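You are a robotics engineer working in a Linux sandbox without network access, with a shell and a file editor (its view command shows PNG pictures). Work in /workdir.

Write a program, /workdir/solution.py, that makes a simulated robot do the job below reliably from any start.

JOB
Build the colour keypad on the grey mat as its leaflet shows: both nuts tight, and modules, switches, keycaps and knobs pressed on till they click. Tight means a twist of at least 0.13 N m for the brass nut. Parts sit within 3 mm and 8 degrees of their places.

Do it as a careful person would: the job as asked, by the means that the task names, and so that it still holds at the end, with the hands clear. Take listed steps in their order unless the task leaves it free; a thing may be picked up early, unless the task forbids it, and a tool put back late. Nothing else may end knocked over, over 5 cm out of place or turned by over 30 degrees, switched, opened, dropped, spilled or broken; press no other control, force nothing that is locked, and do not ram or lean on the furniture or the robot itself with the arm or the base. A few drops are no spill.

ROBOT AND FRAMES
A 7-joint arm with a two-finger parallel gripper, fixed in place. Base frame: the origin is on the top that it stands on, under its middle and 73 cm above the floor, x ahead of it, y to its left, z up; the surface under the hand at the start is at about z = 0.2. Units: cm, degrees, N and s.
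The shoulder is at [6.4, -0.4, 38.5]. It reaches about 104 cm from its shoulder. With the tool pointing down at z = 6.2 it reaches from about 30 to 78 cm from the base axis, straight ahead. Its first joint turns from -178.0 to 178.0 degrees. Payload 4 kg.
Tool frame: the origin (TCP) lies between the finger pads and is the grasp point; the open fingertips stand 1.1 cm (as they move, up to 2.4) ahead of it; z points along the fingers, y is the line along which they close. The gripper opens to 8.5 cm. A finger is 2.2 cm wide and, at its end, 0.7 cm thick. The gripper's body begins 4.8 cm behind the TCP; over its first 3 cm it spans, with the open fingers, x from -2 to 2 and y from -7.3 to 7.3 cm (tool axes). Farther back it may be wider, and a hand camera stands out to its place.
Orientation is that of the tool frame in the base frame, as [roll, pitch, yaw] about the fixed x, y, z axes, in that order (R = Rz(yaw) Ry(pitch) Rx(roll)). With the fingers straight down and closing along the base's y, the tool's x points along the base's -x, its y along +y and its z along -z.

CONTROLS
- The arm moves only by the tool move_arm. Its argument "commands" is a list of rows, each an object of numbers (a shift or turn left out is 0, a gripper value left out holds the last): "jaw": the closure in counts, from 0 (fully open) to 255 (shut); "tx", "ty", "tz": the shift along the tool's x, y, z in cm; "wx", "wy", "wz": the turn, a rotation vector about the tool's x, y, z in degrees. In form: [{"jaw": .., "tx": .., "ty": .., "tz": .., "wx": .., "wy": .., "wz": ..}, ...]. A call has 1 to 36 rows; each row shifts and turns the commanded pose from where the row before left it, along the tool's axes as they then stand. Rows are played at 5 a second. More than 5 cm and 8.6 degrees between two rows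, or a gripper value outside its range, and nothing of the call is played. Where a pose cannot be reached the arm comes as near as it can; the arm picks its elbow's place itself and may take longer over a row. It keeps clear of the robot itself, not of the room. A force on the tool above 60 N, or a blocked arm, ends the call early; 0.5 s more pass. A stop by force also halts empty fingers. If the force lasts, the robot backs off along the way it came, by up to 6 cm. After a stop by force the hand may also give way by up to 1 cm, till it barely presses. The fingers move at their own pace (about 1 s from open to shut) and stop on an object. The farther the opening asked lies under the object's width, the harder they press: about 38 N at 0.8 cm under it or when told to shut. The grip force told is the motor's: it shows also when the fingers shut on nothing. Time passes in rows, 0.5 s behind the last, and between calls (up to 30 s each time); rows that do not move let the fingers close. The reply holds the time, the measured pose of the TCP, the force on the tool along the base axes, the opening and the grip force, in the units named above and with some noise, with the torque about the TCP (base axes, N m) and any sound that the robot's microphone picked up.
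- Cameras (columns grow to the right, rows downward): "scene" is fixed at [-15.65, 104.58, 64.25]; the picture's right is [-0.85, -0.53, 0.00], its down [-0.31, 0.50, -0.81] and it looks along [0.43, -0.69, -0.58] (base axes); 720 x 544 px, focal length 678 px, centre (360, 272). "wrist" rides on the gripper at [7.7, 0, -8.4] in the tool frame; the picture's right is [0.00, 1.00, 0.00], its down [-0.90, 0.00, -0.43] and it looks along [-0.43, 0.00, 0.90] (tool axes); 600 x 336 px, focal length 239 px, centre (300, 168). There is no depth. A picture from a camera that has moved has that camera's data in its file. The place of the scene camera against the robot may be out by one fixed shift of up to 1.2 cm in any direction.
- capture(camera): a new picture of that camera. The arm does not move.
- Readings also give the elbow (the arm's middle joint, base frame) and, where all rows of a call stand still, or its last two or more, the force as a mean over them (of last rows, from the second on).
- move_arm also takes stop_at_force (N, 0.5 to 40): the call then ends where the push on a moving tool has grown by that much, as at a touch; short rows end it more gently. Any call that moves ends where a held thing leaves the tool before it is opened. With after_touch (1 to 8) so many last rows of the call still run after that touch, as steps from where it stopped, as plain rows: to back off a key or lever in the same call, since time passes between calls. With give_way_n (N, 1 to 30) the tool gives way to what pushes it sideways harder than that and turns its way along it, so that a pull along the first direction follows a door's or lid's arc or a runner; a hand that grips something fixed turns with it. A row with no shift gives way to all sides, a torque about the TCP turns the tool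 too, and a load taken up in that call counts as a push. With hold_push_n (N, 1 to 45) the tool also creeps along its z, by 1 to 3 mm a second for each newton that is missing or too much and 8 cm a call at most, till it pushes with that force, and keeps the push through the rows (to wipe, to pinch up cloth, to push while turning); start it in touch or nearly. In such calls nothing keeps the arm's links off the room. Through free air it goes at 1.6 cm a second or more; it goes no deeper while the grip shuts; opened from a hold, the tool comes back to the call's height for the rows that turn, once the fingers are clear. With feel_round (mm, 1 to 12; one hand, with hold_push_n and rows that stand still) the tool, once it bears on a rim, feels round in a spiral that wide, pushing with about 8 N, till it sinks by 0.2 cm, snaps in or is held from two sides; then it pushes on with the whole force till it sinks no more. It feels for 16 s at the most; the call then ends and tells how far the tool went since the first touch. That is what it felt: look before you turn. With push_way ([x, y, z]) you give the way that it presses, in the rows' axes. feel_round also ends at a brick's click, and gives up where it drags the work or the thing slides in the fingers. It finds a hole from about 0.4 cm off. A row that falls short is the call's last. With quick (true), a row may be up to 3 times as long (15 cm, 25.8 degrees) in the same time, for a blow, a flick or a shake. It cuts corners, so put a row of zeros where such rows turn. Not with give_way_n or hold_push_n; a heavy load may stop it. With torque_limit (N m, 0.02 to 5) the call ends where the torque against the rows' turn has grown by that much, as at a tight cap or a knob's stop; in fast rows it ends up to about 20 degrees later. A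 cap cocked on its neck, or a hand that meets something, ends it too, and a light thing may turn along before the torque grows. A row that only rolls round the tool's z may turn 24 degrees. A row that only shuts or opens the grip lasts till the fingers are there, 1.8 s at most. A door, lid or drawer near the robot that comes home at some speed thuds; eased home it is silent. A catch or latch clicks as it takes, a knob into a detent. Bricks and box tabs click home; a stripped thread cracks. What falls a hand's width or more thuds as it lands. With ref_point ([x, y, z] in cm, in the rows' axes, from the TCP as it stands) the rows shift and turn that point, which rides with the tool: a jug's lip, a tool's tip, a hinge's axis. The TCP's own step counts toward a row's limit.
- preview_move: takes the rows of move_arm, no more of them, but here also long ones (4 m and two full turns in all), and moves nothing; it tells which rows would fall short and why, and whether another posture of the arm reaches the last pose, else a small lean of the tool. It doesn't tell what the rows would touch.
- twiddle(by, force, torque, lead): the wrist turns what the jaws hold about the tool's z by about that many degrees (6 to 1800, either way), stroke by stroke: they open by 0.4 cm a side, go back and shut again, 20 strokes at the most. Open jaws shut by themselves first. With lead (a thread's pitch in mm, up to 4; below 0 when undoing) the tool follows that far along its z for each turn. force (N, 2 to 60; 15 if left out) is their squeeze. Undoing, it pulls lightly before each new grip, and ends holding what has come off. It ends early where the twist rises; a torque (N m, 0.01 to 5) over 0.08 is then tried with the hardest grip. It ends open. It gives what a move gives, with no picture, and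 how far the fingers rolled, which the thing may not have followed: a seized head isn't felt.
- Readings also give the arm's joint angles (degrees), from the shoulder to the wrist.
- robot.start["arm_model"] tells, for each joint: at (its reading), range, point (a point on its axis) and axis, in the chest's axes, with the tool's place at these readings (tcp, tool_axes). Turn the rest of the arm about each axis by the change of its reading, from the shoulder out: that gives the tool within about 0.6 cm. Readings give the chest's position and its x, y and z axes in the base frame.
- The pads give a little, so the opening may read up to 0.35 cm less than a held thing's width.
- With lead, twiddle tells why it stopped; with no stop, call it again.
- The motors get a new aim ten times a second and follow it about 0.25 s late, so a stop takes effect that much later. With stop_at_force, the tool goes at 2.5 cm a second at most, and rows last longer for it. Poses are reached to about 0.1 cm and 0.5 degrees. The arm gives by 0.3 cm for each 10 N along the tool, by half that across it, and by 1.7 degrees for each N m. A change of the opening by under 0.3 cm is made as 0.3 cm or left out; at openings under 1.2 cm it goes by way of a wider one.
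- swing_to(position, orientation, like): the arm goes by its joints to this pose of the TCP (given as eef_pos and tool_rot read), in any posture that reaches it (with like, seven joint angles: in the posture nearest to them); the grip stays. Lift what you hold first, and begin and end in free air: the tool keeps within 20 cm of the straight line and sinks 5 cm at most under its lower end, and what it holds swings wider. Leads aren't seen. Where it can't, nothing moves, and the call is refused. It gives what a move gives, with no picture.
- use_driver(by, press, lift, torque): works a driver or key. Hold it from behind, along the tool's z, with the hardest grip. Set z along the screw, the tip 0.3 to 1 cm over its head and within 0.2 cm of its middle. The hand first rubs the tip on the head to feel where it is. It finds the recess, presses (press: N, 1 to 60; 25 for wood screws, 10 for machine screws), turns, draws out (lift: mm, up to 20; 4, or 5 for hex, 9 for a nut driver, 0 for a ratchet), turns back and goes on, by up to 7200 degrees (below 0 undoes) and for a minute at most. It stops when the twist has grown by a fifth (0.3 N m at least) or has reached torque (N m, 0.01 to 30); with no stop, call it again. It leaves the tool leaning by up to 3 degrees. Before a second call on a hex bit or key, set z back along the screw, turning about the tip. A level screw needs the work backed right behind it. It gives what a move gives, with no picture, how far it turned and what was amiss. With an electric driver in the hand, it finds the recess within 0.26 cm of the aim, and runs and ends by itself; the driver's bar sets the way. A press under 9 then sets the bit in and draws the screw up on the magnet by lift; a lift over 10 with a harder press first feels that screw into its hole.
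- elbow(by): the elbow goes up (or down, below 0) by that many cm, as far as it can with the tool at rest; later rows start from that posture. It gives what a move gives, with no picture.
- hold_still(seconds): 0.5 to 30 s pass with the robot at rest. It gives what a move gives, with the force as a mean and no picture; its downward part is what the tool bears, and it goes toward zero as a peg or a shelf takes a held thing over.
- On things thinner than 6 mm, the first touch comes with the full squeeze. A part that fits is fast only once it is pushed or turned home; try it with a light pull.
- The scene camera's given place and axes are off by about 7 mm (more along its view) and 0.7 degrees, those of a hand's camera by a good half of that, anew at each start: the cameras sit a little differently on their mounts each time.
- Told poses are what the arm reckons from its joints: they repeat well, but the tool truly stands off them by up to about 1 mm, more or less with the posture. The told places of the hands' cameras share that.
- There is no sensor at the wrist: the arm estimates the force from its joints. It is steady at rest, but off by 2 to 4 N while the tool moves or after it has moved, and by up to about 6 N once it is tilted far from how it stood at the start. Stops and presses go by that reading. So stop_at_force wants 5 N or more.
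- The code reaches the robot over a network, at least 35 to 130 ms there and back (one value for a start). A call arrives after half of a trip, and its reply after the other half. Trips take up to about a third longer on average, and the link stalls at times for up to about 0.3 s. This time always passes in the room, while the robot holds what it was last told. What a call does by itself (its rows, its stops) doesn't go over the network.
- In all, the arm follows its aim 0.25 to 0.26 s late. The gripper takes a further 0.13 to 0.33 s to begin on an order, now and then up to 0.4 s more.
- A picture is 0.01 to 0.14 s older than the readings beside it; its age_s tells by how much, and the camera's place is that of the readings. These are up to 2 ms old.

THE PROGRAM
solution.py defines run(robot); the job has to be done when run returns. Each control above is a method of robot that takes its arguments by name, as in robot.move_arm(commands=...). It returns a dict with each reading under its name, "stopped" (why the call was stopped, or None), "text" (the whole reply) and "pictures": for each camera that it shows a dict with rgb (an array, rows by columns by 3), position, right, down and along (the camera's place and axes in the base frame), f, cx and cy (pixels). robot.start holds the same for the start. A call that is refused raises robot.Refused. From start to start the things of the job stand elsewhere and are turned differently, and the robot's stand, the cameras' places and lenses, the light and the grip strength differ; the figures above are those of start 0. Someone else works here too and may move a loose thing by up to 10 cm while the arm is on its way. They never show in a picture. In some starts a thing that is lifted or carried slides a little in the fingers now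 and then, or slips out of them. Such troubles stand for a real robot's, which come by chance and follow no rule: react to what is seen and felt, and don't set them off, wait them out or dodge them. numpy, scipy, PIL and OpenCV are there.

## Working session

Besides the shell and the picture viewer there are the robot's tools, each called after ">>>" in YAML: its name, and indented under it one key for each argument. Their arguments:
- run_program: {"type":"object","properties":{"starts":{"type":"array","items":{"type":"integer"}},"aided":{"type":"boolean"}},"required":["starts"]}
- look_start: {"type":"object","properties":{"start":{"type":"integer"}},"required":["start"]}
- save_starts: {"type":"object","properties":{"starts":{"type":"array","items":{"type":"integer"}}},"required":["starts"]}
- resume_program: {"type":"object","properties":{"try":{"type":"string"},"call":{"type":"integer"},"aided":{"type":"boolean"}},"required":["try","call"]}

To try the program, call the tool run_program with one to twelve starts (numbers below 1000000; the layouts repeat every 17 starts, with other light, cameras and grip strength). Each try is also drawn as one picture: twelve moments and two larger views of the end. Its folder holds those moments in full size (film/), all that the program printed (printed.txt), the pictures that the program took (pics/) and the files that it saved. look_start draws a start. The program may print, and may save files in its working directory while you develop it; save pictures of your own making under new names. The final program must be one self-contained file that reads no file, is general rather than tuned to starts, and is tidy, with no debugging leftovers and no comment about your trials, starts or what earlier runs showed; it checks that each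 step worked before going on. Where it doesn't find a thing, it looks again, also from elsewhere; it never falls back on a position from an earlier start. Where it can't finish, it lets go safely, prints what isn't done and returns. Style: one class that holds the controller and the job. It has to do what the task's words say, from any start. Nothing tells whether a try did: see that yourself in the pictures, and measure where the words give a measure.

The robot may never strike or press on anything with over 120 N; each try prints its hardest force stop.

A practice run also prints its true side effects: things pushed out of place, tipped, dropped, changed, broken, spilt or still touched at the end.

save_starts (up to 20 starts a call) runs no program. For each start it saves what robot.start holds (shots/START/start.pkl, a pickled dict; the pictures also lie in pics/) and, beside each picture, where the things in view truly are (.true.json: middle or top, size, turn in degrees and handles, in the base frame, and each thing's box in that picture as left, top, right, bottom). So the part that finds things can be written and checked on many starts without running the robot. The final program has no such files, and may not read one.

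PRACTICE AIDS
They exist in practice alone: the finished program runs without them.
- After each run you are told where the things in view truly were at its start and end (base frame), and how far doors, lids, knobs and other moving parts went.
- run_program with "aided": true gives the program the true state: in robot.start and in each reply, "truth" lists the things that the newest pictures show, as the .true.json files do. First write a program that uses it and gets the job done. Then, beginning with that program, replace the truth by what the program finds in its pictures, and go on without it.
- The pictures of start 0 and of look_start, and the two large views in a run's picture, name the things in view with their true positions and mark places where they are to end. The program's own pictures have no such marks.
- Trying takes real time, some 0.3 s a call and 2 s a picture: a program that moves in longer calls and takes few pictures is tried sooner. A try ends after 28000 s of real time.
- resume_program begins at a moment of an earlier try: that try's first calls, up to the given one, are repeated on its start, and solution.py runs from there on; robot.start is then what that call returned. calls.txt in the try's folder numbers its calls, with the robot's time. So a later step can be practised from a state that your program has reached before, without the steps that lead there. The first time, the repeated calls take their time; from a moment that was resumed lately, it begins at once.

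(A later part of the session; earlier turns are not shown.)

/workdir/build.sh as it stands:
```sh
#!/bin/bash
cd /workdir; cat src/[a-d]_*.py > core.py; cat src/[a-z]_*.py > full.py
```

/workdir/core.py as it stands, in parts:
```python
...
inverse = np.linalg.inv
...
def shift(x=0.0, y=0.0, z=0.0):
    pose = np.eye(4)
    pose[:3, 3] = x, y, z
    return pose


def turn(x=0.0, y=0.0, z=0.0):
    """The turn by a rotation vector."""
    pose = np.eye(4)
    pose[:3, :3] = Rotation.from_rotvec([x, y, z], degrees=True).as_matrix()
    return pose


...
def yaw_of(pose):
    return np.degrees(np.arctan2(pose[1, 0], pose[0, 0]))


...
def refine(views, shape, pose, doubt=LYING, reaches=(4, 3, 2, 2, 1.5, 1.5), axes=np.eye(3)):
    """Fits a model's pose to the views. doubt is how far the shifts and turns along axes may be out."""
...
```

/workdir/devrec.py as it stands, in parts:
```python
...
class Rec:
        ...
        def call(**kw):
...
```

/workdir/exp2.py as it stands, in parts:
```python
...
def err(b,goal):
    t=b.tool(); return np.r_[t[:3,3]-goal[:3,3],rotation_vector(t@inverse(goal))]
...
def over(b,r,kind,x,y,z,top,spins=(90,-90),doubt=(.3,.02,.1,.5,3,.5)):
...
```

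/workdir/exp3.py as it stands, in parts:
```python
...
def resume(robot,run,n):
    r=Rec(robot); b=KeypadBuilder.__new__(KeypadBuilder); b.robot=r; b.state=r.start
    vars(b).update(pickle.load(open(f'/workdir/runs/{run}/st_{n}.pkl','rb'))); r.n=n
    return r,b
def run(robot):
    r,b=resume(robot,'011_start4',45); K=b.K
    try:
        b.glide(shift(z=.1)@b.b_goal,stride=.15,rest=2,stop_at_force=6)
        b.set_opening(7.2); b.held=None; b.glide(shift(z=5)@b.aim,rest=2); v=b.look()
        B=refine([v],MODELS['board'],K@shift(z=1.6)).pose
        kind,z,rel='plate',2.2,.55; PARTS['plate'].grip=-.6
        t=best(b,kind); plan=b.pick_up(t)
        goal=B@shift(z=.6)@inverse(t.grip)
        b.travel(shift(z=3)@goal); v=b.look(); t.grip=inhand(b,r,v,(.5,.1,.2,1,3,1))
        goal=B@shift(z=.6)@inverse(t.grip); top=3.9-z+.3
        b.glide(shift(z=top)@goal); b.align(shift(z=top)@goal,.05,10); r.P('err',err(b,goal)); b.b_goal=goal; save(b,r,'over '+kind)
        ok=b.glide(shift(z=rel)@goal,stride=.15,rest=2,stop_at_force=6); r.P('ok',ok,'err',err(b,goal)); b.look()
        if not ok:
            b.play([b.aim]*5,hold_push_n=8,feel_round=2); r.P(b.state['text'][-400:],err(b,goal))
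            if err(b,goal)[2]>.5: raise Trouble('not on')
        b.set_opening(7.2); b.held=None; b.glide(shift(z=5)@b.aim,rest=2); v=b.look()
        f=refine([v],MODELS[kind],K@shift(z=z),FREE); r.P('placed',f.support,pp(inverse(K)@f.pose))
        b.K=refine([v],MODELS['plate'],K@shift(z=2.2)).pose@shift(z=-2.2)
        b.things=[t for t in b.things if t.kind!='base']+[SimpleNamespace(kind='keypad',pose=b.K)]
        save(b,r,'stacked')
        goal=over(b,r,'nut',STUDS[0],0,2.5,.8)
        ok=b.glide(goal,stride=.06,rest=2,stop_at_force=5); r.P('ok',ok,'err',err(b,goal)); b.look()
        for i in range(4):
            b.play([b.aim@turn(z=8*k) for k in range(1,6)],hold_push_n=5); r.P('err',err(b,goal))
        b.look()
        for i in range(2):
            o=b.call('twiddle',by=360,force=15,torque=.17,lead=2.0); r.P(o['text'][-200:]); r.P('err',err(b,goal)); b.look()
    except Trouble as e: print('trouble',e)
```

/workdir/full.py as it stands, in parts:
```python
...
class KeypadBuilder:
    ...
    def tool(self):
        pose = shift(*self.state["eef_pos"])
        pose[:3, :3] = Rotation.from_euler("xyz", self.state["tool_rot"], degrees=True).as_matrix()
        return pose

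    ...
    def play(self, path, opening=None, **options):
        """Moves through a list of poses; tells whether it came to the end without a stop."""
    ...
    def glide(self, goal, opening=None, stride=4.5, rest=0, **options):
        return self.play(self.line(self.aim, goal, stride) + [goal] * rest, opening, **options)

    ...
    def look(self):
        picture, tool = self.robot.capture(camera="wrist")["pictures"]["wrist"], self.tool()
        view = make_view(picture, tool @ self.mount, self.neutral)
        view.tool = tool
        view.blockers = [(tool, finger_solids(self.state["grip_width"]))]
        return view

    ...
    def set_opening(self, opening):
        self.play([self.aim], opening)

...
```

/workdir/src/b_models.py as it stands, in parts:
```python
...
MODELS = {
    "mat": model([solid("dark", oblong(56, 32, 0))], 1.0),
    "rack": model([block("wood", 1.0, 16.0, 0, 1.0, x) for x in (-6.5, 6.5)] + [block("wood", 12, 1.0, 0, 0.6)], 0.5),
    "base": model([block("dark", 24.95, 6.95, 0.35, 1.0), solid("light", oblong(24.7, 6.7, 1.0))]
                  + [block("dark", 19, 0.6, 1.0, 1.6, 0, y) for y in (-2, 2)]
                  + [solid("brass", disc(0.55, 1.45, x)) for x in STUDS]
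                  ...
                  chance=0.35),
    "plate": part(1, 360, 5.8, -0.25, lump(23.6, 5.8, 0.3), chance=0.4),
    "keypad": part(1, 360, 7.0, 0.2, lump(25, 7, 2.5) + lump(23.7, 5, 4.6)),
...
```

```bash
cd /workdir; sed -n '8,$p' runs/013_start4/log.txt | cut -c1-330 | grep -v "^wrist_t\|^grip\|^joint\|^elbow\|^chest\|capture"
```

```text
#53 move6 {'stop_at_force': 9.0} [59.62, 1.07, 2.48] [-179.9, 0.1, 44.9] F [2.3, 1.4, 0.4] Tz -0.05 w 6.51 0.1   j [-7, 61, -14, 86, 22, 36, 27] t102.5 r7
#54 move1  [59.61, 1.07, 2.48] [-179.9, 0.1, 44.9] F [2.1, 1.5, 0.6] Tz -0.06 w 5.81 30.0   j [-7, 61, -14, 86, 22, 36, 27] t103.7 r7
#55 move4  [59.63, 1.05, 8.07] [-179.9, 0.1, 44.8] F [1.7, 0.2, -0.1] Tz -0.08 w 5.81 29.8   j [-8, 55, -16, 87, 20, 41, 28] t105.1 r8
#56 move10  [45.31, 15.42, 6.64] [-180.0, 0.1, 45.3] F [-0.3, -0.9, -0.6] Tz -0.08 w 5.81 30.1   j [14, 48, -10, 111, 20, 22, 6] t107.7 r10
inhand plate 0.89 0.83 d [-0.05 -0.01  0.06] [-0.27  0.09 -0.09]
#58 move1  [45.39, 15.43, 5.71] [-179.6, 0.3, 45.3] F [1.0, 0.0, 0.1] Tz 0.06 w 5.81 30.0   j [14, 50, -10, 111, 20, 22, 6] t108.7 r11
#59 swin0  [45.35, 15.41, 5.69] [-179.6, 0.3, 45.3] F [0.9, -0.1, 0.2] Tz 0.07 w 5.81 29.7   j [14, 50, -10, 111, 20, 22, 6] t109.5 r12
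#60 swin0  [45.36, 15.41, 5.7] [-179.6, 0.3, 45.3] F [0.9, -0.1, 0.1] Tz 0.07 w 5.81 29.7   j [14, 50, -10, 111, 20, 22, 6] t110.3 r12
#61 swin0  [45.36, 15.41, 5.7] [-179.6, 0.3, 45.3] F [1.0, -0.1, 0.1] Tz 0.07 w 5.81 29.3   j [14, 50, -10, 111, 20, 22, 6] t111.2 r13
err [ 0.01 -0.03  1.96  0.01  0.17  0.16]
SAVED over plate 61
#62 move12 {'stop_at_force': 6} [45.37, 15.45, 4.29] [-179.6, 0.2, 45.2] F [-1.6, -0.1, 0.6] Tz 0.0 w 5.81 29.8   j [15, 51, -9, 111, 20, 20, 6] t114.2 r15
ok True err [0.02 0.01 0.55 0.09 0.1  0.06]
#64 move1  [45.38, 15.45, 4.31] [-179.6, 0.2, 45.2] F [-1.1, -0.5, 1.6] Tz 0.05 w 7.24 0.0   j [15, 51, -9, 111, 20, 20, 6] t115.5 r16
#65 move4  [45.3, 15.4, 9.33] [-179.6, 0.2, 45.2] F [1.4, -0.4, 0.2] Tz -0.03 w 7.24 0.0   j [13, 45, -12, 111, 18, 26, 7] t117.0 r17
placed 0.872384048088486 (-0.03,0.06,2.21 y0.1 t0.5)
SAVED stacked 66
#67 move7  [62.28, 24.15, 8.65] [-179.9, 0.1, 29.9] F [1.2, 0.4, 1.2] Tz -0.07 w 3.53 0.0   j [18, 61, -10, 68, 11, 52, 0] t119.2 r18
#69 move1  [62.2, 24.36, 5.29] [-179.9, 0.2, 29.9] F [1.3, 1.3, -0.4] Tz -0.08 w 3.53 0.1   j [19, 64, -9, 67, 11, 49, 0] t121.0 r20
#70 move6 {'stop_at_force': 9.0} [62.28, 24.37, 3.01] [-179.9, 0.1, 29.9] F [1.3, -0.1, 1.3] Tz 0.0 w 3.53 0.0   j [19, 67, -9, 67, 11, 47, 0] t122.8 r21
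#71 move1  [62.28, 24.38, 3.03] [-179.9, 0.1, 29.9] F [1.1, 0.5, 1.7] Tz -0.01 w 2.03 29.8   j [19, 67, -9, 67, 11, 47, 0] t124.2 r21
#72 move4  [62.3, 24.41, 8.72] [-179.9, 0.1, 29.9] F [0.8, -0.9, -1.2] Tz -0.06 w 2.03 29.9   j [19, 61, -10, 67, 11, 52, 0] t125.6 r22
picked nut (0, np.float64(1.316301081654948))
#73 move7  [52.96, 23.09, 8.6] [-179.9, 0.1, 45.2] F [2.1, 0.4, 0.6] Tz -0.14 w 2.03 30.6   j [19, 53, -12, 90, 16, 39, 7] t127.8 r24
inhand nut 0.55 0.55 d [ 0.08 -0.   -0.01] [-0.07 -0.46 -0.01]
keypad 0.8028428624977874 (-0.08,-0.05,2.20 y-0.1 t0.0)
#75 move1  [53.05, 23.19, 6.72] [-179.9, 0.2, 45.2] F [-0.1, 0.4, 0.5] Tz 0.0 w 2.03 29.9   j [19, 55, -12, 90, 16, 37, 6] t128.7 r25
#76 swin0  [53.02, 23.18, 6.7] [-179.9, 0.1, 45.2] F [0.1, 0.7, 0.6] Tz -0.06 w 2.03 30.0   j [19, 55, -12, 90, 16, 37, 6] t129.6 r26
#77 swin0  [53.02, 23.18, 6.7] [-179.9, 0.2, 45.2] F [0.2, 0.7, 0.5] Tz -0.06 w 2.03 29.7   j [19, 55, -12, 90, 16, 37, 6] t130.4 r26
#78 swin0  [53.02, 23.18, 6.7] [-179.9, 0.1, 45.2] F [0.1, 0.7, 0.5] Tz -0.05 w 2.03 29.7   j [19, 55, -12, 90, 16, 37, 6] t131.2 r27
err [-0.02  0.03  1.17  0.07  0.07  0.29]
SAVED over nut 78
#79 move21 {'stop_at_force': 5} [53.01, 23.11, 6.26] [-179.9, 0.2, 44.7] F [-0.3, 0.4, 1.2] Tz -0.04 w 2.03 29.2 stopped in row 10: TOUCH  j [19, 56, -11, 90, 16, 36, 6] t133.9 r30
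ok False err [-0.03 -0.04  0.73  0.    0.14 -0.21]
#81 move5 {'hold_push_n': 5} [52.91, 23.08, 5.99] [179.9, 0.3, 4.8] F [-0.4, -1.3, 3.8] Tz -0.07 w 2.03 30.4   j [25, 55, -2, 90, 2, 35, -23] t135.7 r33
err [ -0.13  -0.07   0.46  -0.18   0.14 -40.1 ]
#82 move5 {'hold_push_n': 5} [52.93, 23.12, 5.98] [179.7, 0.2, -35.2] F [-0.5, -1.0, 3.4] Tz 0.07 w 2.03 29.9   j [31, 55, 8, 90, -12, 36, -52] t137.4 r35
err [ -0.11  -0.03   0.45  -0.33   0.08 -80.1 ]
#83 move5 {'hold_push_n': 5} [52.95, 23.13, 5.97] [179.7, 0.1, -75.4] F [-2.4, -1.2, 4.7] Tz 0.04 w 2.03 29.7   j [37, 56, 18, 91, -25, 38, -82] t139.0 r37
err [  -0.09   -0.02    0.44   -0.35    0.1  -120.3 ]
#84 move5 {'hold_push_n': 5} [52.98, 23.12, 5.96] [179.9, 0.0, -115.2] F [-1.8, -1.2, 4.1] Tz -0.09 w 2.03 29.5   j [42, 57, 28, 91, -37, 41, -112] t140.7 r39
err [  -0.06   -0.03    0.43   -0.2    -0.03 -160.11]
#86 twid0 {'by': 360, 'force': 15, 'torque': 0.17, 'lead': 2.0} [52.94, 23.05, 5.91] [179.8, -0.1, -115.0] F [-0.7, -0.5, -0.1] Tz -0.02 w 3.15 0.1  {'fingers rolled': 360.0, 'strokes': 3} j [43, 58, 29, 91, -38, 42, -111] t172.0 r64
57.7, 28.8, 91.0, -38.0, 41.6, -111.1]
fingers rolled: 360.0
strokes: 3
err [  -0.1    -0.1     0.38   -0.39   -0.07 -159.9 ]
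#88 twid0 {'by': 360, 'force': 15, 'torque': 0.17, 'lead': 2.0} [52.96, 23.1, 5.87] [179.6, 0.0, -115.3] F [1.4, 0.7, 0.8] Tz 0.04 w 3.15 0.0  {'fingers rolled': 360.0, 'strokes': 3} j [43, 58, 29, 91, -39, 42, -111] t204.5 r92
 57.9, 29.2, 90.9, -38.6, 42.0, -111.0]
fingers rolled: 360.0
strokes: 3
err [  -0.08   -0.05    0.34   -0.55    0.21 -160.2 ]
```

```bash
cd /workdir; sed -i 's/"plate": part(1, 360, 5.8, -0.25,/"plate": part(1, 360, 5.8, -0.6,/' src/b_models.py; ./build.sh
cat > exp4.py <<'E'
import sys,os; sys.path.insert(0,'/workdir')
from exp3 import *
def kp(b,r):
    v=b.look(); f=refine([v],MODELS['plate'],b.K@shift(z=2.2),reaches=(8,6,4,3,2,2,1.5)); r.P('keypad',round(f.support,2),pp(inverse(b.K)@f.pose),[(t['centre'],t['yaw'],t['foot_top_z']) for t in r.truth if 'nut' in t['name']][:1])
def run(robot):
    r,b=resume(robot,'013_start4',78); r.n=88; goal=b.b_goal; b.aim=b.tool()
    for i in range(6):
        o=b.call('twiddle',by=360,force=15,torque=.17,lead=1.0); r.P('err',err(b,goal)); kp(b,r)
        if o['stopped']: r.P(o['text'][-500:]); break
E
cp exp4.py solution.py
```

```text
(no output)
```

>>> resume_program:
  try: "013_start4"
  call: 88
  aided: true

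```text
start 4: the program ran to its end; ended at 149 s after 2 calls; force stops 0; side effects: kp base is still touched; picture: runs/014_start4/film.png
truly, at the start (base frame, cm): keypad base middle [45.3, 15.5, 1.9], turned -135.0 degrees; keypad board middle [53.9, 7.6, 2.4], turned -136.0 degrees; switch plate middle [59.7, 1.1, 1.4], turned -135.0 degrees; brass nut middle [62.4, 24.5, 0.9], turned 162.0 degrees; brass nut middle [45.1, 24.5, 0.8], turned 53.0 degrees; radio module middle [62.6, 32.5, 0.9], turned -10.0 degrees; screen module middle [74.8, 18.3, 0.9], turned -40.0 degrees; key switch middle [67.7, 19.5, 1.1], turned 75.0 degrees; key switch middle [59.5, 28.3, 1.1], turned 151.0 degrees; key switch middle [69.7, 24.1, 1.1], turned 129.0 degrees; key switch middle [52.8, 29.3, 1.1], turned 143.0 degrees; key switch middle [72.9, 12.4, 1.1], turned -34.0 degrees; key switch middle [65.5, 16.4, 1.1], turned 115.0 degrees; red keycap middle [36.6, -2.6, 0.8], turned -67.0 degrees; green keycap middle [33.7, 0.3, 0.8], turned -166.0 degrees; blue keycap middle [38.1, -10.4, 0.8], turned -105.0 degrees
truly, at the end (base frame, cm): keypad base middle [45.3, 15.5, 1.9], turned -135.0 degrees; keypad board middle [45.4, 15.5, 3.0], turned -135.0 degrees; switch plate middle [45.4, 15.5, 2.6], turned -135.0 degrees; brass nut middle [61.2, 23.5, 1.3], turned 132.0 degrees; brass nut middle [45.1, 24.5, 0.8], turned 53.0 degrees; radio module middle [62.6, 32.5, 0.9], turned -10.0 degrees; screen module middle [74.8, 18.3, 0.9], turned -40.0 degrees; key switch middle [67.7, 19.5, 1.1], turned 75.0 degrees; key switch middle [59.5, 28.3, 1.1], turned 151.0 degrees; key switch middle [69.7, 24.1, 1.1], turned 129.0 degrees; key switch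 middle [52.8, 29.3, 1.1], turned 143.0 degrees; key switch middle [72.9, 12.4, 1.1], turned -34.0 degrees; key switch middle [65.5, 16.4, 1.1], turned 115.0 degrees; red keycap middle [36.6, -2.6, 0.8], turned -67.0 degrees; green keycap middle [33.7, 0.3, 0.8], turned -166.0 degrees; blue keycap middle [38.1, -10.4, 0.8], turned -105.0 degrees
```

```bash
cd /workdir; cat runs/014_start4/log.txt | cut -c1-300 | head; cat runs/013_start4/calls.txt | sed -n '1,3p;43,48p;80,100p'; cat runs/014_start4/calls.txt | tail -n 5; ls runs/013_start4
```

```text
#89 twid0 {'by': 360, 'force': 15, 'torque': 0.17, 'lead': 1.0} [53.04, 23.15, 5.85] [-179.9, 0.0, -114.9] F [2.1, -0.8, -1.5] Tz -0.02 w 0.0 22.5 the jaws are shut, and hold nothing {'fingers rolled': 0.0, 'strokes': 0} j [43, 58, 28, 91, -37, 41, -112] t149.0 r2
err [   0.      0.      0.32    0.03   -0.2  -159.81]
#90 capture 
keypad 0.92 (-0.11,-0.05,2.20 y-0.2 t0.0) [([61.2, 23.5, 1.3], 132.0, [-0.1, 2.7])]
time: 149.0
eef_pos: [53.04, 23.15, 5.85]
tool_rot: [-179.9, 0.0, -114.9]
contact_force: [2.1, -0.8, -1.5]
mean force: [2.16, -0.89, -1.51]
wrist_torque: [0.08, 0.26, -0.02]
1 5.3 s move_arm
2 5.4 s capture
3 8.5 s move_arm
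43 89.1 s move_arm
44 90.0 s swing_to
45 90.8 s swing_to
46 94.4 s move_arm
47 95.6 s move_arm
48 97.0 s move_arm
80 134.0 s capture
81 135.7 s move_arm
82 137.4 s move_arm
83 139.0 s move_arm
84 140.7 s move_arm
85 140.8 s capture
86 172.0 s twiddle
87 172.1 s capture
88 204.5 s twiddle
89 204.6 s capture
86 144.6 s twiddle
87 144.7 s capture
88 146.8 s twiddle
89 149.0 s twiddle
90 149.1 s capture
calls.txt
film
film.png
log.txt
pics
printed.txt
rec.pkl
solution.py
st_61.pkl
st_66.pkl
st_78.pkl
```

View /workdir/runs/014_start4/film.png

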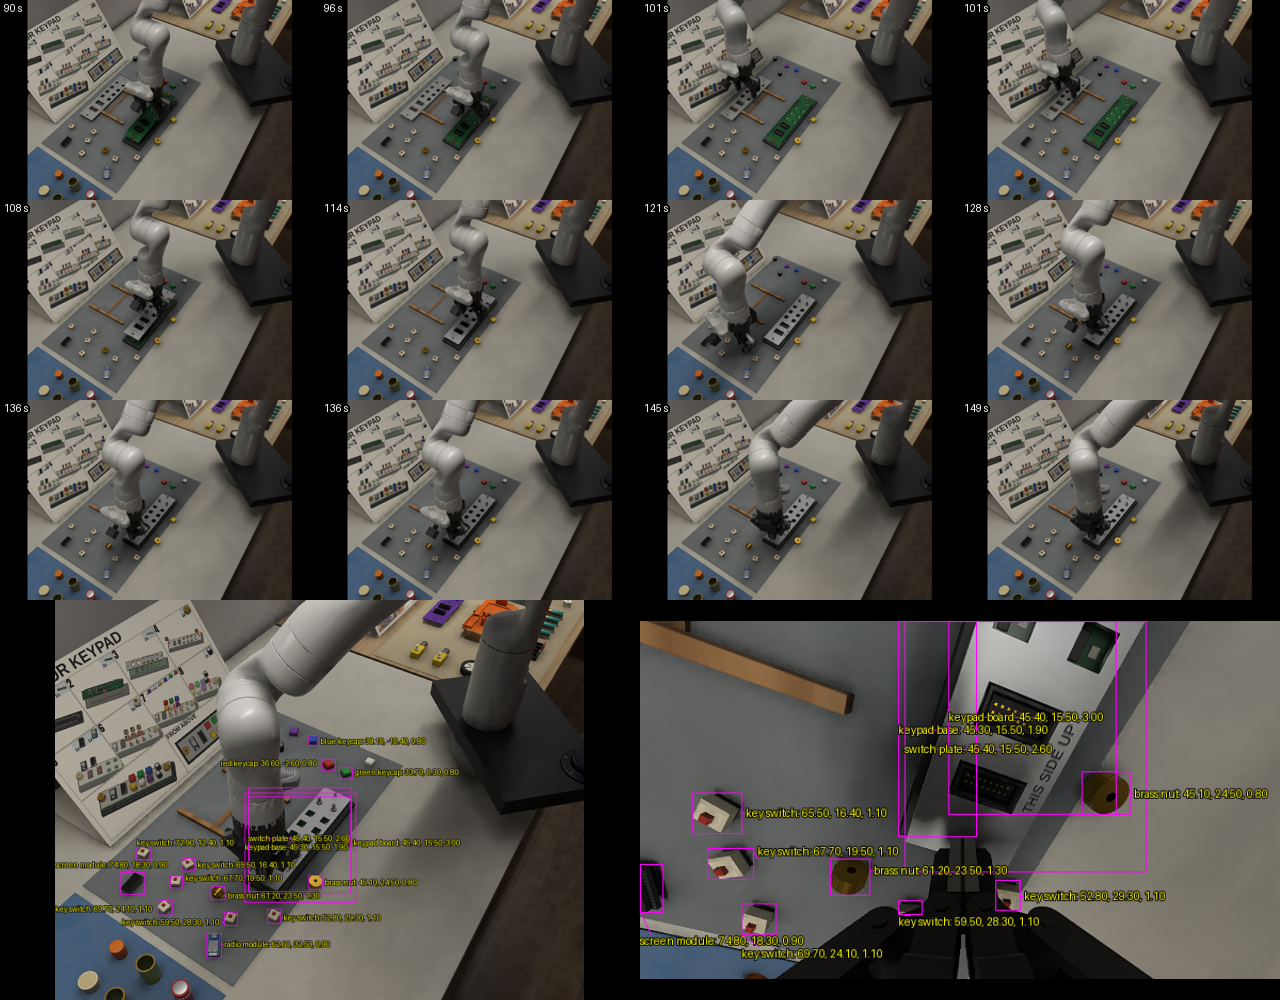

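```bash
cd /workdir; paste runs/013_start4/calls.txt runs/014_start4/calls.txt | sed -n '44,88p' | column -t
```

```text
bash: column: command not found
```

```bash
cd /workdir; paste runs/013_start4/calls.txt runs/014_start4/calls.txt | sed -n '44,88p'; ls runs/014_start4/pics | head -30
```

```text
44 90.0 s swing_to	44 90.0 s swing_to
45 90.8 s swing_to	45 90.8 s swing_to
46 94.4 s move_arm	46 94.4 s move_arm
47 95.6 s move_arm	47 95.6 s move_arm
48 97.0 s move_arm	48 97.0 s move_arm
49 97.1 s capture	49 97.1 s capture
50 99.5 s move_arm	50 99.5 s move_arm
51 99.6 s capture	51 99.6 s capture
52 100.7 s move_arm	52 100.7 s move_arm
53 102.5 s move_arm	53 102.5 s move_arm
54 103.7 s move_arm	54 103.7 s move_arm
55 105.1 s move_arm	55 105.1 s move_arm
56 107.7 s move_arm	56 107.7 s move_arm
57 107.8 s capture	57 107.8 s capture
58 108.7 s move_arm	58 108.7 s move_arm
59 109.5 s swing_to	59 109.5 s swing_to
60 110.3 s swing_to	60 110.3 s swing_to
61 111.2 s swing_to	61 111.2 s swing_to
62 114.2 s move_arm	62 114.2 s move_arm
63 114.3 s capture	63 114.3 s capture
64 115.5 s move_arm	64 115.5 s move_arm
65 117.0 s move_arm	65 117.0 s move_arm
66 117.1 s capture	66 117.1 s capture
67 119.2 s move_arm	67 119.2 s move_arm
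68 119.3 s capture	68 119.3 s capture
69 121.0 s move_arm	69 121.0 s move_arm
70 122.8 s move_arm	70 122.8 s move_arm
71 124.2 s move_arm	71 124.2 s move_arm
72 125.6 s move_arm	72 125.6 s move_arm
73 127.8 s move_arm	73 127.6 s move_arm
74 127.9 s capture	74 127.7 s capture
75 128.7 s move_arm	75 128.6 s move_arm
76 129.6 s swing_to	76 129.4 s swing_to
77 130.4 s swing_to	77 130.2 s swing_to
78 131.2 s swing_to	78 131.0 s swing_to
79 133.9 s move_arm	79 135.5 s move_arm
80 134.0 s capture	80 135.7 s capture
81 135.7 s move_arm	81 137.3 s move_arm
82 137.4 s move_arm	82 139.0 s move_arm
83 139.0 s move_arm	83 140.7 s move_arm
84 140.7 s move_arm	84 142.3 s move_arm
85 140.8 s capture	85 142.4 s capture
86 172.0 s twiddle	86 144.6 s twiddle
87 172.1 s capture	87 144.7 s capture
88 204.5 s twiddle	88 146.8 s twiddle
112_wrist.json
112_wrist.png
```

```bash
cd /workdir
python3 - <<'E'
s=open('exp3.py').read()
a=s.index("        for i in range(4):"); z=s.index("    except Trouble")
s=s[:a]+'''        def kp():
            v=b.look(); f=refine([v],MODELS['plate'],b.K@shift(z=2.2),reaches=(8,6,4,3,2,2,1.5)); r.P('keypad',round(f.support,2),pp(inverse(b.K)@f.pose),[(t['centre'],t['yaw'],t['foot_top_z']) for t in r.truth if 'nut' in t['name']][:1])
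        def spin(by,**kw):
            n=int(np.ceil(abs(by)/23)); start=goal@shift(z=(inverse(goal)@b.aim)[2,3])@turn(z=yaw_of(inverse(goal)@b.aim))
            return b.play([start@turn(z=by*k/n) for k in range(1,n+1)],**kw)
        b.play([b.aim]*3,hold_push_n=6); r.P('err',err(b,goal))
        for i in range(8):
            by=b.roll+150
            ok=spin(by,hold_push_n=4,torque_limit=.2); r.P('STROKE',round(by),ok,'err',err(b,goal),b.state["joints allow a turn about the tool's z of"]); kp()
            if not ok: r.P(b.state['text'][-300:]); break
            b.set_opening(2.9); spin(b.roll-150); b.set_opening(0)
        o=b.call('twiddle',by=360,force=15,torque=.17,lead=1.0); r.P('err',err(b,goal),o['text'][-300:]); kp()
        b.aim=b.tool(); b.held=None; b.glide(shift(z=4)@b.aim)
        for kind,x,y,z,top in (('screen',-4.1,0,1.95,.7),('switch',-.8,1.55,2.0,.5),('red',-.8,1.55,3.0,.65),('knob',7.9,1.55,2.7,1.2)):
            goal=over(b,r,kind,x,y,z,top)
            ok=b.glide(shift(z=-.1)@goal,stride=.06,rest=2,stop_at_force=5); r.P('ok',ok,'err',err(b,goal)); b.look()
            for F in (8,14,20,28):
                b.play([b.aim]*5,hold_push_n=F); r.P('err',err(b,goal))
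            b.look(); b.play([b.aim]*5,hold_push_n=2); r.P('err',err(b,goal))
            b.set_opening(PARTS[kind].width+.7); b.held=None; b.glide(shift(z=4)@b.aim,rest=2); b.look()
            r.P([(t['name'],t['centre'],t['foot_top_z']) for t in r.truth if t['centre'][2]>2.5])
'''+s[z:]
open('exp3.py','w').write(s)
E
cp exp3.py solution.py
```

```text
(no output)
```

>>> resume_program:
  try: "011_start4"
  call: 45
  aided: true

```text
start 4: the program ran to its end; ended at 366 s after 149 calls; force stops 0; side effects: none; picture: runs/015_start4/film.png
truly, at the start (base frame, cm): keypad base middle [45.3, 15.5, 1.9], turned -135.0 degrees; keypad board middle [53.9, 7.6, 2.4], turned -136.0 degrees; switch plate middle [59.7, 1.1, 1.4], turned -135.0 degrees; brass nut middle [62.4, 24.5, 0.9], turned 162.0 degrees; brass nut middle [45.1, 24.5, 0.8], turned 53.0 degrees; radio module middle [62.6, 32.5, 0.9], turned -10.0 degrees; screen module middle [74.8, 18.3, 0.9], turned -40.0 degrees; key switch middle [67.7, 19.5, 1.1], turned 75.0 degrees; key switch middle [59.5, 28.3, 1.1], turned 151.0 degrees; key switch middle [69.7, 24.1, 1.1], turned 129.0 degrees; key switch middle [52.8, 29.3, 1.1], turned 143.0 degrees; key switch middle [72.9, 12.4, 1.1], turned -34.0 degrees; key switch middle [65.5, 16.4, 1.1], turned 115.0 degrees; red keycap middle [36.6, -2.6, 0.8], turned -67.0 degrees; green keycap middle [33.7, 0.3, 0.8], turned -166.0 degrees; blue keycap middle [38.1, -10.4, 0.8], turned -105.0 degrees
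truly, at the end (base frame, cm): keypad base middle [45.3, 15.5, 1.9], turned -135.0 degrees; keypad board middle [45.3, 15.6, 3.0], turned -135.0 degrees; switch plate middle [45.3, 15.6, 2.6], turned -135.0 degrees; brass nut middle [53.0, 23.1, 3.5], turned -109.0 degrees; brass nut middle [45.1, 24.5, 0.8], turned 53.0 degrees; radio module middle [62.6, 32.5, 0.9], turned -10.0 degrees; screen module middle [48.2, 18.5, 2.9], turned 45.0 degrees; key switch middle [67.7, 19.5, 1.1], turned 75.0 degrees; key switch middle [59.5, 28.3, 1.1], turned 151.0 degrees; key switch middle [47.0, 15.1, 3.1], turned 135.0 degrees; key switch middle [52.8, 29.3, 1.1], turned 143.0 degrees; key switch middle [72.9, 12.4, 1.1], turned -34.0 degrees; key switch middle [65.5, 16.4, 1.1], turned 115.0 degrees; red keycap middle [47.0, 15.1, 4.1], turned -45.0 degrees; green keycap middle [33.7, 0.3, 0.8], turned -166.0 degrees; yellow keycap middle [37.7, 16.9, 0.7], turned -61.0 degrees
```

```bash
cd /workdir; sed -n '/SAVED over nut/,$p' runs/015_start4/log.txt | grep -v "^wrist_t\|^grip\|^joint\|^elbow\|^chest\|capture" | sed 's/ j \[.*\] t/ t/' | cut -c1-260 | head -150
```

```text
SAVED over nut 76
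#77 move21 {'stop_at_force': 5} [52.93, 23.07, 6.25] [-179.9, 0.0, 44.8] F [0.8, 0.2, 3.0] Tz -0.09 w 2.03 29.7 stopped in row 11: TOUCH  t132.5 r31
ok False err [-0.03 -0.06  0.7   0.    0.14  0.1 ]
#79 move3 {'hold_push_n': 6} [52.91, 23.0, 6.02] [-180.0, 0.3, 44.8] F [0.3, -1.5, 3.2] Tz -0.06 w 2.03 29.5   t133.9 r33
err [-0.05 -0.13  0.47 -0.28  0.28  0.1 ]
#80 move8 {'hold_push_n': 4, 'torque_limit': 0.2} [52.97, 23.14, 5.95] [-179.8, 0.4, -124.2] F [-1.5, -4.2, 5.2] Tz 0.03 w 2.03 30.0   t140.1 r41
STROKE 169 True err [   0.01    0.01    0.4     0.7     0.38 -168.9 ] [70.0, -360.0]
keypad 0.86 (-0.11,-0.04,2.20 y-0.1 t0.0) [([53.0, 23.1, 3.8], 10.0, [3.1, 4.5])]
#82 move1  [52.98, 23.14, 5.95] [-179.8, 0.4, -124.1] F [1.6, -0.8, -0.1] Tz -0.02 w 2.97 0.0   t141.8 r43
#83 move14  [53.0, 23.17, 5.75] [179.6, -0.2, 176.5] F [2.3, 0.3, -0.4] Tz -0.12 w 2.97 0.0   t146.6 r45
#84 move1  [53.07, 23.07, 5.81] [179.9, 0.2, 176.3] F [2.5, -2.0, -1.4] Tz -0.07 w 2.03 30.0   t148.0 r46
#85 move14 {'hold_push_n': 4, 'torque_limit': 0.2} [53.02, 23.18, 5.73] [179.9, 0.1, -123.8] F [-1.1, -2.3, 2.8] Tz -0.13 w 2.03 29.7   t159.8 r63
STROKE 300 True err [   0.06    0.05    0.18    0.07    0.32 -168.5 ] [70.0, -360.0]
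keypad 0.86 (-0.12,-0.03,2.20 y-0.1 t0.0) [([53.0, 23.1, 3.8], 71.0, [3.1, 4.5])]
#87 move1  [53.02, 23.18, 5.72] [179.9, 0.1, -123.8] F [0.2, 0.5, -0.2] Tz -0.14 w 2.97 0.1   t161.5 r65
#88 move14  [52.99, 23.21, 5.53] [179.6, -0.1, 176.2] F [0.7, 0.7, -0.3] Tz -0.03 w 2.97 0.0   t166.4 r67
#89 move1  [52.99, 23.06, 5.61] [179.9, -0.1, 176.0] F [0.2, -1.5, 2.4] Tz -0.04 w 2.03 29.7   t167.6 r68
#90 move14 {'hold_push_n': 4, 'torque_limit': 0.2} [52.97, 23.13, 5.56] [-179.9, 0.0, -123.9] F [0.8, -3.2, 2.6] Tz -0.07 w 2.03 29.7   t176.2 r80
STROKE 300 True err [   0.01   -0.      0.01    0.21    0.02 -168.6 ] [70.0, -360.0]
keypad 0.87 (-0.12,-0.03,2.20 y-0.1 t0.0) [([53.0, 23.1, 3.7], 132.0, [3.0, 4.4])]
#92 move1  [52.96, 23.14, 5.56] [-179.9, 0.1, -123.9] F [2.2, -0.7, -0.7] Tz -0.09 w 2.97 0.0   t177.8 r82
#93 move14  [52.95, 23.14, 5.45] [179.6, 0.3, 176.8] F [2.6, 0.3, 1.3] Tz -0.05 w 2.97 0.1   t182.8 r84
#94 move1  [52.95, 23.06, 5.45] [179.8, 0.3, 176.7] F [2.2, -2.6, 1.4] Tz -0.04 w 1.99 29.7   t184.2 r85
#95 move14 {'hold_push_n': 4, 'torque_limit': 0.2} [52.97, 23.11, 5.37] [-179.9, 0.2, -124.3] F [-0.8, -3.1, 2.3] Tz -0.02 w 1.99 29.5   t192.7 r98
STROKE 301 True err [   0.01   -0.02   -0.18    0.4     0.25 -169.  ] [70.0, -360.0]
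keypad 0.86 (-0.14,-0.02,2.20 y-0.0 t0.0) [([53.0, 23.1, 3.6], -169.0, [2.9, 4.3])]
#97 move1  [52.97, 23.12, 5.37] [-179.9, 0.2, -124.4] F [0.7, 0.5, 0.0] Tz -0.03 w 2.9 0.2   t194.4 r100
#98 move14  [52.95, 23.2, 5.26] [179.6, 0.1, 176.4] F [0.7, -0.3, 2.4] Tz -0.11 w 2.9 0.1   t199.5 r104
#99 move1  [52.92, 23.08, 5.25] [179.9, 0.2, 176.3] F [0.4, -1.6, 3.2] Tz -0.13 w 1.99 29.8   t200.9 r106
#100 move14 {'hold_push_n': 4, 'torque_limit': 0.2} [52.95, 23.08, 5.16] [-179.9, 0.1, -123.8] F [1.5, -0.5, 1.1] Tz 0.05 w 1.99 29.9 stopped in row 14: the torque grew by the amount asked; the commanded pose is now the measured one  t214.2 r129
STROKE 300 False err [  -0.01   -0.05   -0.39    0.3     0.13 -168.5 ] [70.0, -360.0]
keypad 0.87 (-0.13,-0.02,2.20 y-0.1 t0.0) [([53.0, 23.1, 3.6], -109.0, [2.9, 4.3])]
, 33.9, -144.6]
stopped in row 14: the torque grew by the amount asked; the commanded pose is now the measured one
#102 twid0 {'by': 360, 'force': 15, 'torque': 0.17, 'lead': 1.0} [52.99, 23.14, 5.12] [-179.8, 0.0, -123.7] F [1.7, 0.9, 0.4] Tz -0.11 w 3.11 0.0  {'fingers rolled': 360.0, 'strokes': 3} t246.0 r163
err [   0.03    0.01   -0.43    0.32   -0.07 -168.4 ] , 0.69]
fingers rolled: 360.0
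strokes: 3
keypad 0.82 (-0.14,-0.02,2.20 y-0.1 t0.0) [([53.0, 23.1, 3.5], -109.0, [2.8, 4.2])]
#104 move1  [53.0, 23.1, 9.11] [-179.7, 0.1, -123.7] F [1.3, 1.1, 0.5] Tz -0.02 w 3.11 0.1   t247.0 r165
#105 move13  [74.28, 17.6, 8.42] [179.9, -0.2, -40.0] F [1.8, 1.1, -0.2] Tz -0.07 w 4.93 0.0   t250.2 r166
#107 move1  [74.85, 18.2, 5.52] [180.0, -0.3, -40.0] F [1.6, 0.6, 2.3] Tz 0.0 w 4.93 0.0   t252.4 r169
#108 move6 {'stop_at_force': 9.0} [74.76, 18.14, 3.1] [179.9, -0.2, -40.1] F [2.2, 0.2, 2.5] Tz -0.05 w 4.93 0.0   t254.2 r169
#109 move1  [74.76, 18.14, 3.12] [179.9, -0.2, -40.0] F [2.5, 0.3, 2.5] Tz -0.01 w 3.6 29.8   t255.6 r170
#110 move4  [74.7, 18.11, 8.54] [179.9, -0.2, -40.1] F [0.1, 0.1, -0.5] Tz -0.05 w 3.6 30.0   t257.1 r171
picked screen (0, np.float64(1.1620765515324436))
#111 move15  [48.12, 18.35, 8.06] [-180.0, 0.0, 44.4] F [1.2, -0.7, 0.2] Tz -0.04 w 3.6 30.1   t260.7 r174
inhand screen 0.66 0.49 d [-0.29 -0.    0.14] [-0.05 -3.62  0.02]
keypad 0.8340443228118536 (-0.04,-0.02,2.20 y-0.0 t0.0)
#113 move1  [48.17, 18.42, 6.04] [-180.0, 0.0, 44.4] F [2.0, 1.0, 3.0] Tz -0.08 w 3.6 29.2   t261.7 r176
#114 swin0  [48.17, 18.41, 6.06] [-180.0, 0.0, 44.9] F [2.7, 0.7, 3.1] Tz -0.07 w 3.6 29.7   t262.6 r178
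#115 swin0  [48.17, 18.41, 6.06] [-180.0, 0.0, 44.9] F [2.7, 0.7, 3.1] Tz -0.06 w 3.6 30.0   t263.4 r179
#116 swin0  [48.17, 18.41, 6.06] [-180.0, 0.0, 44.9] F [2.7, 0.6, 3.1] Tz -0.07 w 3.6 29.9   t264.2 r180
err [-0.05 -0.    0.99 -0.14  0.14  0.12]
SAVED over screen 116
#117 move21 {'stop_at_force': 5} [48.23, 18.48, 5.77] [-180.0, 0.0, 44.9] F [1.5, 2.2, 3.9] Tz 0.0 w 3.6 29.3 stopped in row 11: TOUCH  t267.0 r184
ok False err [ 0.01  0.07  0.7  -0.14  0.14  0.12]
#119 move5 {'hold_push_n': 8} [48.27, 18.47, 5.72] [-180.0, -0.1, 44.9] F [0.5, 2.8, 7.9] Tz -0.03 w 3.6 29.5   t268.8 r187
err [ 0.05  0.06  0.65 -0.07  0.07  0.12]
#120 move5 {'hold_push_n': 14} [48.26, 18.49, 5.54] [180.0, -0.2, 44.9] F [0.6, 1.6, 12.9] Tz -0.04 w 3.6 29.6   t270.4 r190
err [ 0.04  0.08  0.47  0.   -0.    0.12]
#121 move5 {'hold_push_n': 20} [48.27, 18.49, 5.14] [179.9, -0.2, 44.9] F [0.6, -0.3, 19.6] Tz -0.12 w 3.6 30.2  {'heard': 'snap'} t272.0 r193
err [ 0.05  0.08  0.07 -0.07 -0.07  0.12]
#122 move5 {'hold_push_n': 28} [48.28, 18.5, 5.14] [179.9, -0.2, 44.9] F [-1.6, -1.4, 27.9] Tz -0.13 w 3.6 30.3   t273.6 r195
err [ 0.06  0.09  0.07 -0.07 -0.07  0.12]
#124 move5 {'hold_push_n': 2} [48.21, 18.43, 5.16] [180.0, -0.1, 44.8] F [4.1, 0.9, 2.0] Tz -0.1 w 3.6 29.4   t275.4 r198
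err [-0.01  0.02  0.09 -0.07  0.07  0.02]
#125 move1  [48.21, 18.43, 5.16] [180.0, -0.1, 44.8] F [3.6, 0.8, 2.1] Tz -0.08 w 4.27 0.2   t276.9 r200
#126 move3  [48.23, 18.36, 9.17] [180.0, -0.1, 44.8] F [1.5, 1.4, 2.1] Tz -0.04 w 4.27 0.1   t278.1 r201
[('keypad board', [45.2, 15.5, 3.0], [1.8, 4.1]), ('switch plate', [45.2, 15.5, 2.6], [2.4, 2.7]), ('brass nut', [53.0, 23.1, 3.5], [2.8, 4.2]), ('screen module', [48.2, 18.4, 2.9], [2.2, 3.6])]
#128 move8  [69.78, 23.88, 8.71] [180.0, 0.2, 38.7] F [0.8, 0.1, 0.9] Tz -0.04 w 2.87 0.0   t280.5 r202
#130 move1  [69.71, 23.97, 5.55] [-180.0, 0.2, 39.2] F [3.6, 1.5, -0.3] Tz -0.01 w 2.87 0.1   t282.5 r204
#131 move6 {'stop_at_force': 9.0} [69.71, 23.99, 3.36] [-180.0, 0.2, 39.2] F [1.4, -0.2, 0.6] Tz -0.06 w 2.87 0.1   t284.4 r205
#132 move1  [69.72, 24.0, 3.4] [-180.0, 0.1, 39.2] F [1.4, -0.1, 1.2] Tz -0.06 w 1.57 30.1   t285.8 r206
#133 move4  [69.71, 23.97, 8.73] [-180.0, 0.2, 39.2] F [0.5, -1.7, 1.0] Tz -0.06 w 1.57 29.7   t287.2 r207
picked switch (0, np.float64(2.181021830830158))
#134 move11  [46.88, 14.89, 8.4] [-179.8, 0.0, 44.5] F [1.4, -0.1, 1.5] Tz -0.13 w 1.57 30.2   t290.0 r209
inhand switch 0.5 0.21 d [-0.09 -0.01 -0.01] [-0.23 -1.13 -0.03]
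keypad 0.7894668865903439 (0.04,-0.02,2.20 y0.2 t0.0)
#136 move1  [46.87, 14.94, 6.16] [-179.8, 0.0, 45.0] F [3.4, 1.1, 1.9] Tz 0.02 w 1.57 30.0   t291.0 r210
#137 swin0  [46.87, 14.93, 6.2] [-179.8, 0.0, 45.0] F [3.5, 1.1, 1.8] Tz 0.01 w 1.57 29.6   t291.8 r210
err [ 0.01  0.03  0.8   0.21  0.07 -0.02]
SAVED over switch 137
#138 move17 {'stop_at_force': 5} [46.87, 14.91, 5.52] [-179.8, 0.0, 45.0] F [2.0, 1.6, 3.3] Tz -0.15 w 1.57 30.0 stopped in row 15: TOUCH  t295.4 r215
ok False err [ 0.01  0.01  0.12  0.21  0.07 -0.02]
#140 move5 {'hold_push_n': 8} [46.88, 14.92, 5.5] [-179.8, 0.0, 45.0] F [0.9, 1.0, 7.7] Tz -0.15 w 1.57 30.3   t297.2 r219
err [ 0.02  0.02  0.1   0.21  0.07 -0.02]
#141 move5 {'hold_push_n': 14} [46.91, 14.89, 5.45] [-179.8, 0.0, 45.0] F [-0.6, 0.6, 14.1] Tz -0.15 w 1.57 30.2   t298.8 r222
err [ 0.05 -0.01  0.05  0.21  0.07 -0.02]
#142 move5 {'hold_push_n': 20} [46.91, 14.91, 5.36] [-179.7, 0.1, 45.0] F [-1.6, 0.1, 19.2] Tz -0.1 w 1.57 29.8  {'heard': 'snap'} t300.4 r224
err [ 0.05  0.01 -0.04  0.21  0.21 -0.02]
#143 move5 {'hold_push_n': 28} [46.97, 14.88, 5.32] [-179.9, -0.1, 45.0] F [-2.5, -1.9, 29.4] Tz -0.12 w 1.57 29.8   t302.0 r227
err [ 0.11 -0.02 -0.08  0.21 -0.07 -0.02]
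#145 move5 {'hold_push_n': 2} [46.89, 14.92, 5.39] [-179.9, 0.0, 45.0] F [3.2, 1.0, 1.7] Tz -0.06 w 1.57 30.1   t303.8 r231
err [ 0.03  0.02 -0.01  0.14  0.   -0.02]
#146 move1  [46.9, 14.93, 5.39] [-179.9, 0.0, 45.0] F [2.8, 1.5, 2.9] Tz -0.03 w 2.24 0.1   t305.0 r232
#147 move3  [46.82, 14.89, 9.4] [-179.9, 0.0, 45.0] F [1.5, 2.2, -0.8] Tz 0.0 w 2.24 0.0   t306.2 r232
[('keypad board', [45.3, 15.5, 3.0], [1.8, 4.1]), ('switch plate', [45.3, 15.5, 2.6], [2.4, 2.7]), ('brass nut', [53.0, 23.1, 3.5], [2.8, 4.2]), ('screen module', [48.2, 18.4, 2.9], [2.2, 3.6]), ('key switch', [46.9, 15.0, 3.1], [2.2, 3.9])]
#149 move8  [36.55, -2.69, 8.74] [-180.0, 0.0, 26.2] F [2.3, -0.4, -0.9] Tz -0.04 w 3.15 0.0   t308.5 r234
#151 move1  [36.48, -2.66, 5.02] [-179.9, 0.2, 24.4] F [0.7, 1.1, 0.4] Tz -0.03 w 3.15 0.0   t309.6 r235
#152 move6 {'stop_at_force': 9.0} [36.5, -2.65, 2.85] [-180.0, 0.1, 24.4] F [1.2, 1.6, 0.5] Tz -0.03 w 3.15 0.1   t311.4 r236
#153 move1  [36.51, -2.65, 2.88] [-180.0, 0.1, 24.4] F [1.2, 1.3, 1.3] Tz 0.01 w 1.78 29.9   t312.8 r237
#154 move4  [36.45, -2.63, 8.78] [-180.0, 0.1, 24.4] F [3.0, 0.1, 1.5] Tz -0.14 w 1.78 29.7   t314.2 r238
picked red (0, np.float64(0.3485674520205497))
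#155 move9  [46.9, 14.95, 8.92] [179.9, 0.3, 44.8] F [-0.2, 0.6, 0.2] Tz -0.01 w 1.78 29.6   t316.6 r241
inhand red 0.45 0.56 d [-0.07 -0.01  0.06] [-0.07 -1.37  0.01]
keypad 0.7824989300035184 (-0.02,-0.03,2.20 y0.3 t0.0)
#157 move1  [46.82, 14.92, 6.88] [179.9, 0.3, 45.2] F [1.1, 0.4, -0.3] Tz 0.01 w 1.78 29.3   t317.6 r242
#158 swin0  [46.98, 14.98, 6.86] [179.9, 0.2, 45.2] F [0.8, 0.7, -0.8] Tz -0.05 w 1.78 29.9   t318.4 r243
#159 swin0  [46.96, 14.97, 6.86] [179.9, 0.3, 45.2] F [0.9, 0.8, -0.8] Tz -0.05 w 1.78 29.8   t319.2 r244
#160 swin0  [46.96, 14.97, 6.86] [179.9, 0.2, 45.2] F [0.9, 0.7, -0.8] Tz -0.06 w 1.78 30.0   t320.0 r244
err [ 0.05  0.02  0.98 -0.14 -0.    0.12]
SAVED over red 160
#161 move20 {'stop_at_force': 5} [46.97, 15.0, 6.3] [179.9, 0.2, 45.2] F [1.1, 0.7, 1.3] Tz -0.05 w 1.78 29.5 stopped in row 14: TOUCH  t323.4 r249
ok False err [ 0.06  0.05  0.42 -0.14 -0.    0.12]
#163 move5 {'hold_push_n': 8} [46.94, 14.95, 6.19] [180.0, 0.1, 45.3] F [1.8, 0.9, 5.0] Tz -0.07 w 1.78 29.5  {'heard': 'snap'} t325.1 r253
err [ 0.03 -0.    0.31 -0.   -0.    0.22]
#164 move5 {'hold_push_n': 14} [46.95, 14.96, 6.19] [180.0, 0.2, 45.3] F [-1.7, -0.9, 13.9] Tz -0.07 w 1.78 30.0   t326.7 r256
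err [ 0.04  0.01  0.31 -0.07  0.07  0.22]
#165 move5 {'hold_push_n': 20} [46.95, 14.95, 6.18] [180.0, 0.2, 45.3] F [-3.4, -1.6, 20.3] Tz -0.07 w 1.78 30.0   t328.4 r260
err [ 0.04 -0.    0.3  -0.07  0.07  0.22]
#166 move5 {'hold_push_n': 28} [46.95, 14.95, 6.17] [179.9, 0.1, 45.2] F [-3.6, -2.5, 26.5] Tz -0.09 w 1.78 29.6   t330.0 r263
err [ 0.04 -0.    0.29 -0.07 -0.07  0.12]
#168 move5 {'hold_push_n': 2} [46.93, 14.96, 6.18] [-180.0, 0.2, 45.2] F [1.1, 0.2, 2.8] Tz -0.06 w 1.78 30.0   t331.7 r267
err [ 0.02  0.01  0.3  -0.07  0.07  0.12]
#169 move1  [46.92, 14.98, 6.03] [-180.0, 0.2, 45.2] F [1.6, 1.2, 0.3] Tz -0.13 w 2.48 0.1   t332.9 r268
#170 move3  [46.92, 14.98, 10.1] [-180.0, 0.1, 45.2] F [3.1, 1.9, 0.3] Tz -0.08 w 2.48 0.0   t334.1 r269
[('keypad board', [45.3, 15.5, 3.0], [1.8, 4.1]), ('switch plate', [45.3, 15.6, 2.6], [2.4, 2.7]), ('brass nut', [53.0, 23.1, 3.5], [2.8, 4.2]), ('screen module', [48.2, 18.4, 2.9], [2.2, 3.6]), ('key switch', [47.0, 15.1, 3.1], [2.2, 3.9]), ('red keycap', [47
#172 move11  [45.61, -19.27, 8.56] [180.0, -0.2, 33.4] F [0.6, 0.6, 2.0] Tz -0.11 w 3.08 0.0   t337.1 r271
#174 move1  [45.7, -19.27, 5.19] [180.0, -0.2, 33.4] F [1.4, 1.3, 0.7] Tz -0.11 w 3.08 0.1   t338.4 r272
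#175 move6 {'stop_at_force': 9.0} [45.65, -19.2, 2.97] [180.0, -0.2, 33.4] F [1.5, 1.1, 1.2] Tz -0.02 w 3.08 0.0   t340.2 r273
#176 move1  [45.64, -19.19, 2.96] [180.0, -0.2, 33.4] F [1.5, 1.1, 1.2] Tz -0.03 w 1.75 29.9   t341.6 r273
#177 move4  [45.61, -19.19, 8.54] [180.0, -0.2, 33.4] F [2.4, 0.5, -2.0] Tz 0.0 w 1.75 30.2   t343.1 r275
picked knob (0, np.float64(0.2518599185772365))
#178 move12  [40.68, 8.8, 8.52] [-179.8, -0.3, 44.8] F [1.1, 1.1, 1.8] Tz -0.09 w 1.75 30.1   t346.1 r277
inhand knob 0.9 0.8 d [-0.06 -0.01  0.03] [-0.05 -1.13 -0.  ]
keypad 0.8127812510824701 (-0.07,-0.06,2.20 y0.3 t0.0)
#180 move1  [40.7, 8.87, 7.06] [-179.8, -0.3, 44.8] F [1.0, 1.1, 0.8] Tz -0.17 w 1.75 29.6   t347.0 r279
#181 swin0  [40.81, 8.83, 7.15] [-179.8, -0.3, 44.8] F [0.4, 1.0, 0.0] Tz -0.14 w 1.75 30.0   t347.8 r279
#182 swin0  [40.81, 8.83, 7.15] [-179.8, -0.3, 44.8] F [0.3, 1.0, 0.0] Tz -0.13 w 1.75 29.9   t348.7 r280
#183 swin0  [40.81, 8.83, 7.15] [-179.8, -0.3, 44.8] F [0.3, 1.0, 0.0] Tz -0.13 w 1.75 29.7   t349.5 r280
err [ 0.06 -0.01  1.49  0.21  0.07 -0.24]
SAVED over knob 183
#184 move29 {'stop_at_force': 5} [40.78, 8.82, 5.89] [-179.9, -0.3, 45.2] F [1.6, -0.5, 2.2] Tz 0.12 w 1.75 29.7 stopped in row 24: TOUCH  t354.8 r288
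ok False err [ 0.03 -0.02  0.23  0.14  0.    0.15]
#186 move5 {'hold_push_n': 8} [40.81, 8.82, 5.86] [-179.9, -0.3, 45.2] F [0.8, -0.7, 7.0] Tz 0.12 w 1.75 29.5   t356.6 r292
err [ 0.06 -0.02  0.2   0.14  0.    0.15]
#187 move5 {'hold_push_n': 14} [40.81, 8.81, 5.85] [-180.0, -0.4, 45.2] F [0.9, -1.3, 13.5] Tz 0.11 w 1.75 29.3   t358.2 r295
err [ 0.06 -0.03  0.19  0.14 -0.14  0.15]
#188 move5 {'hold_push_n': 20} [40.78, 8.81, 5.75] [-179.9, -0.3, 45.2] F [-0.5, -1.3, 19.5] Tz 0.05 w 1.75 29.8  {'heard': 'snap'} t359.8 r298
```

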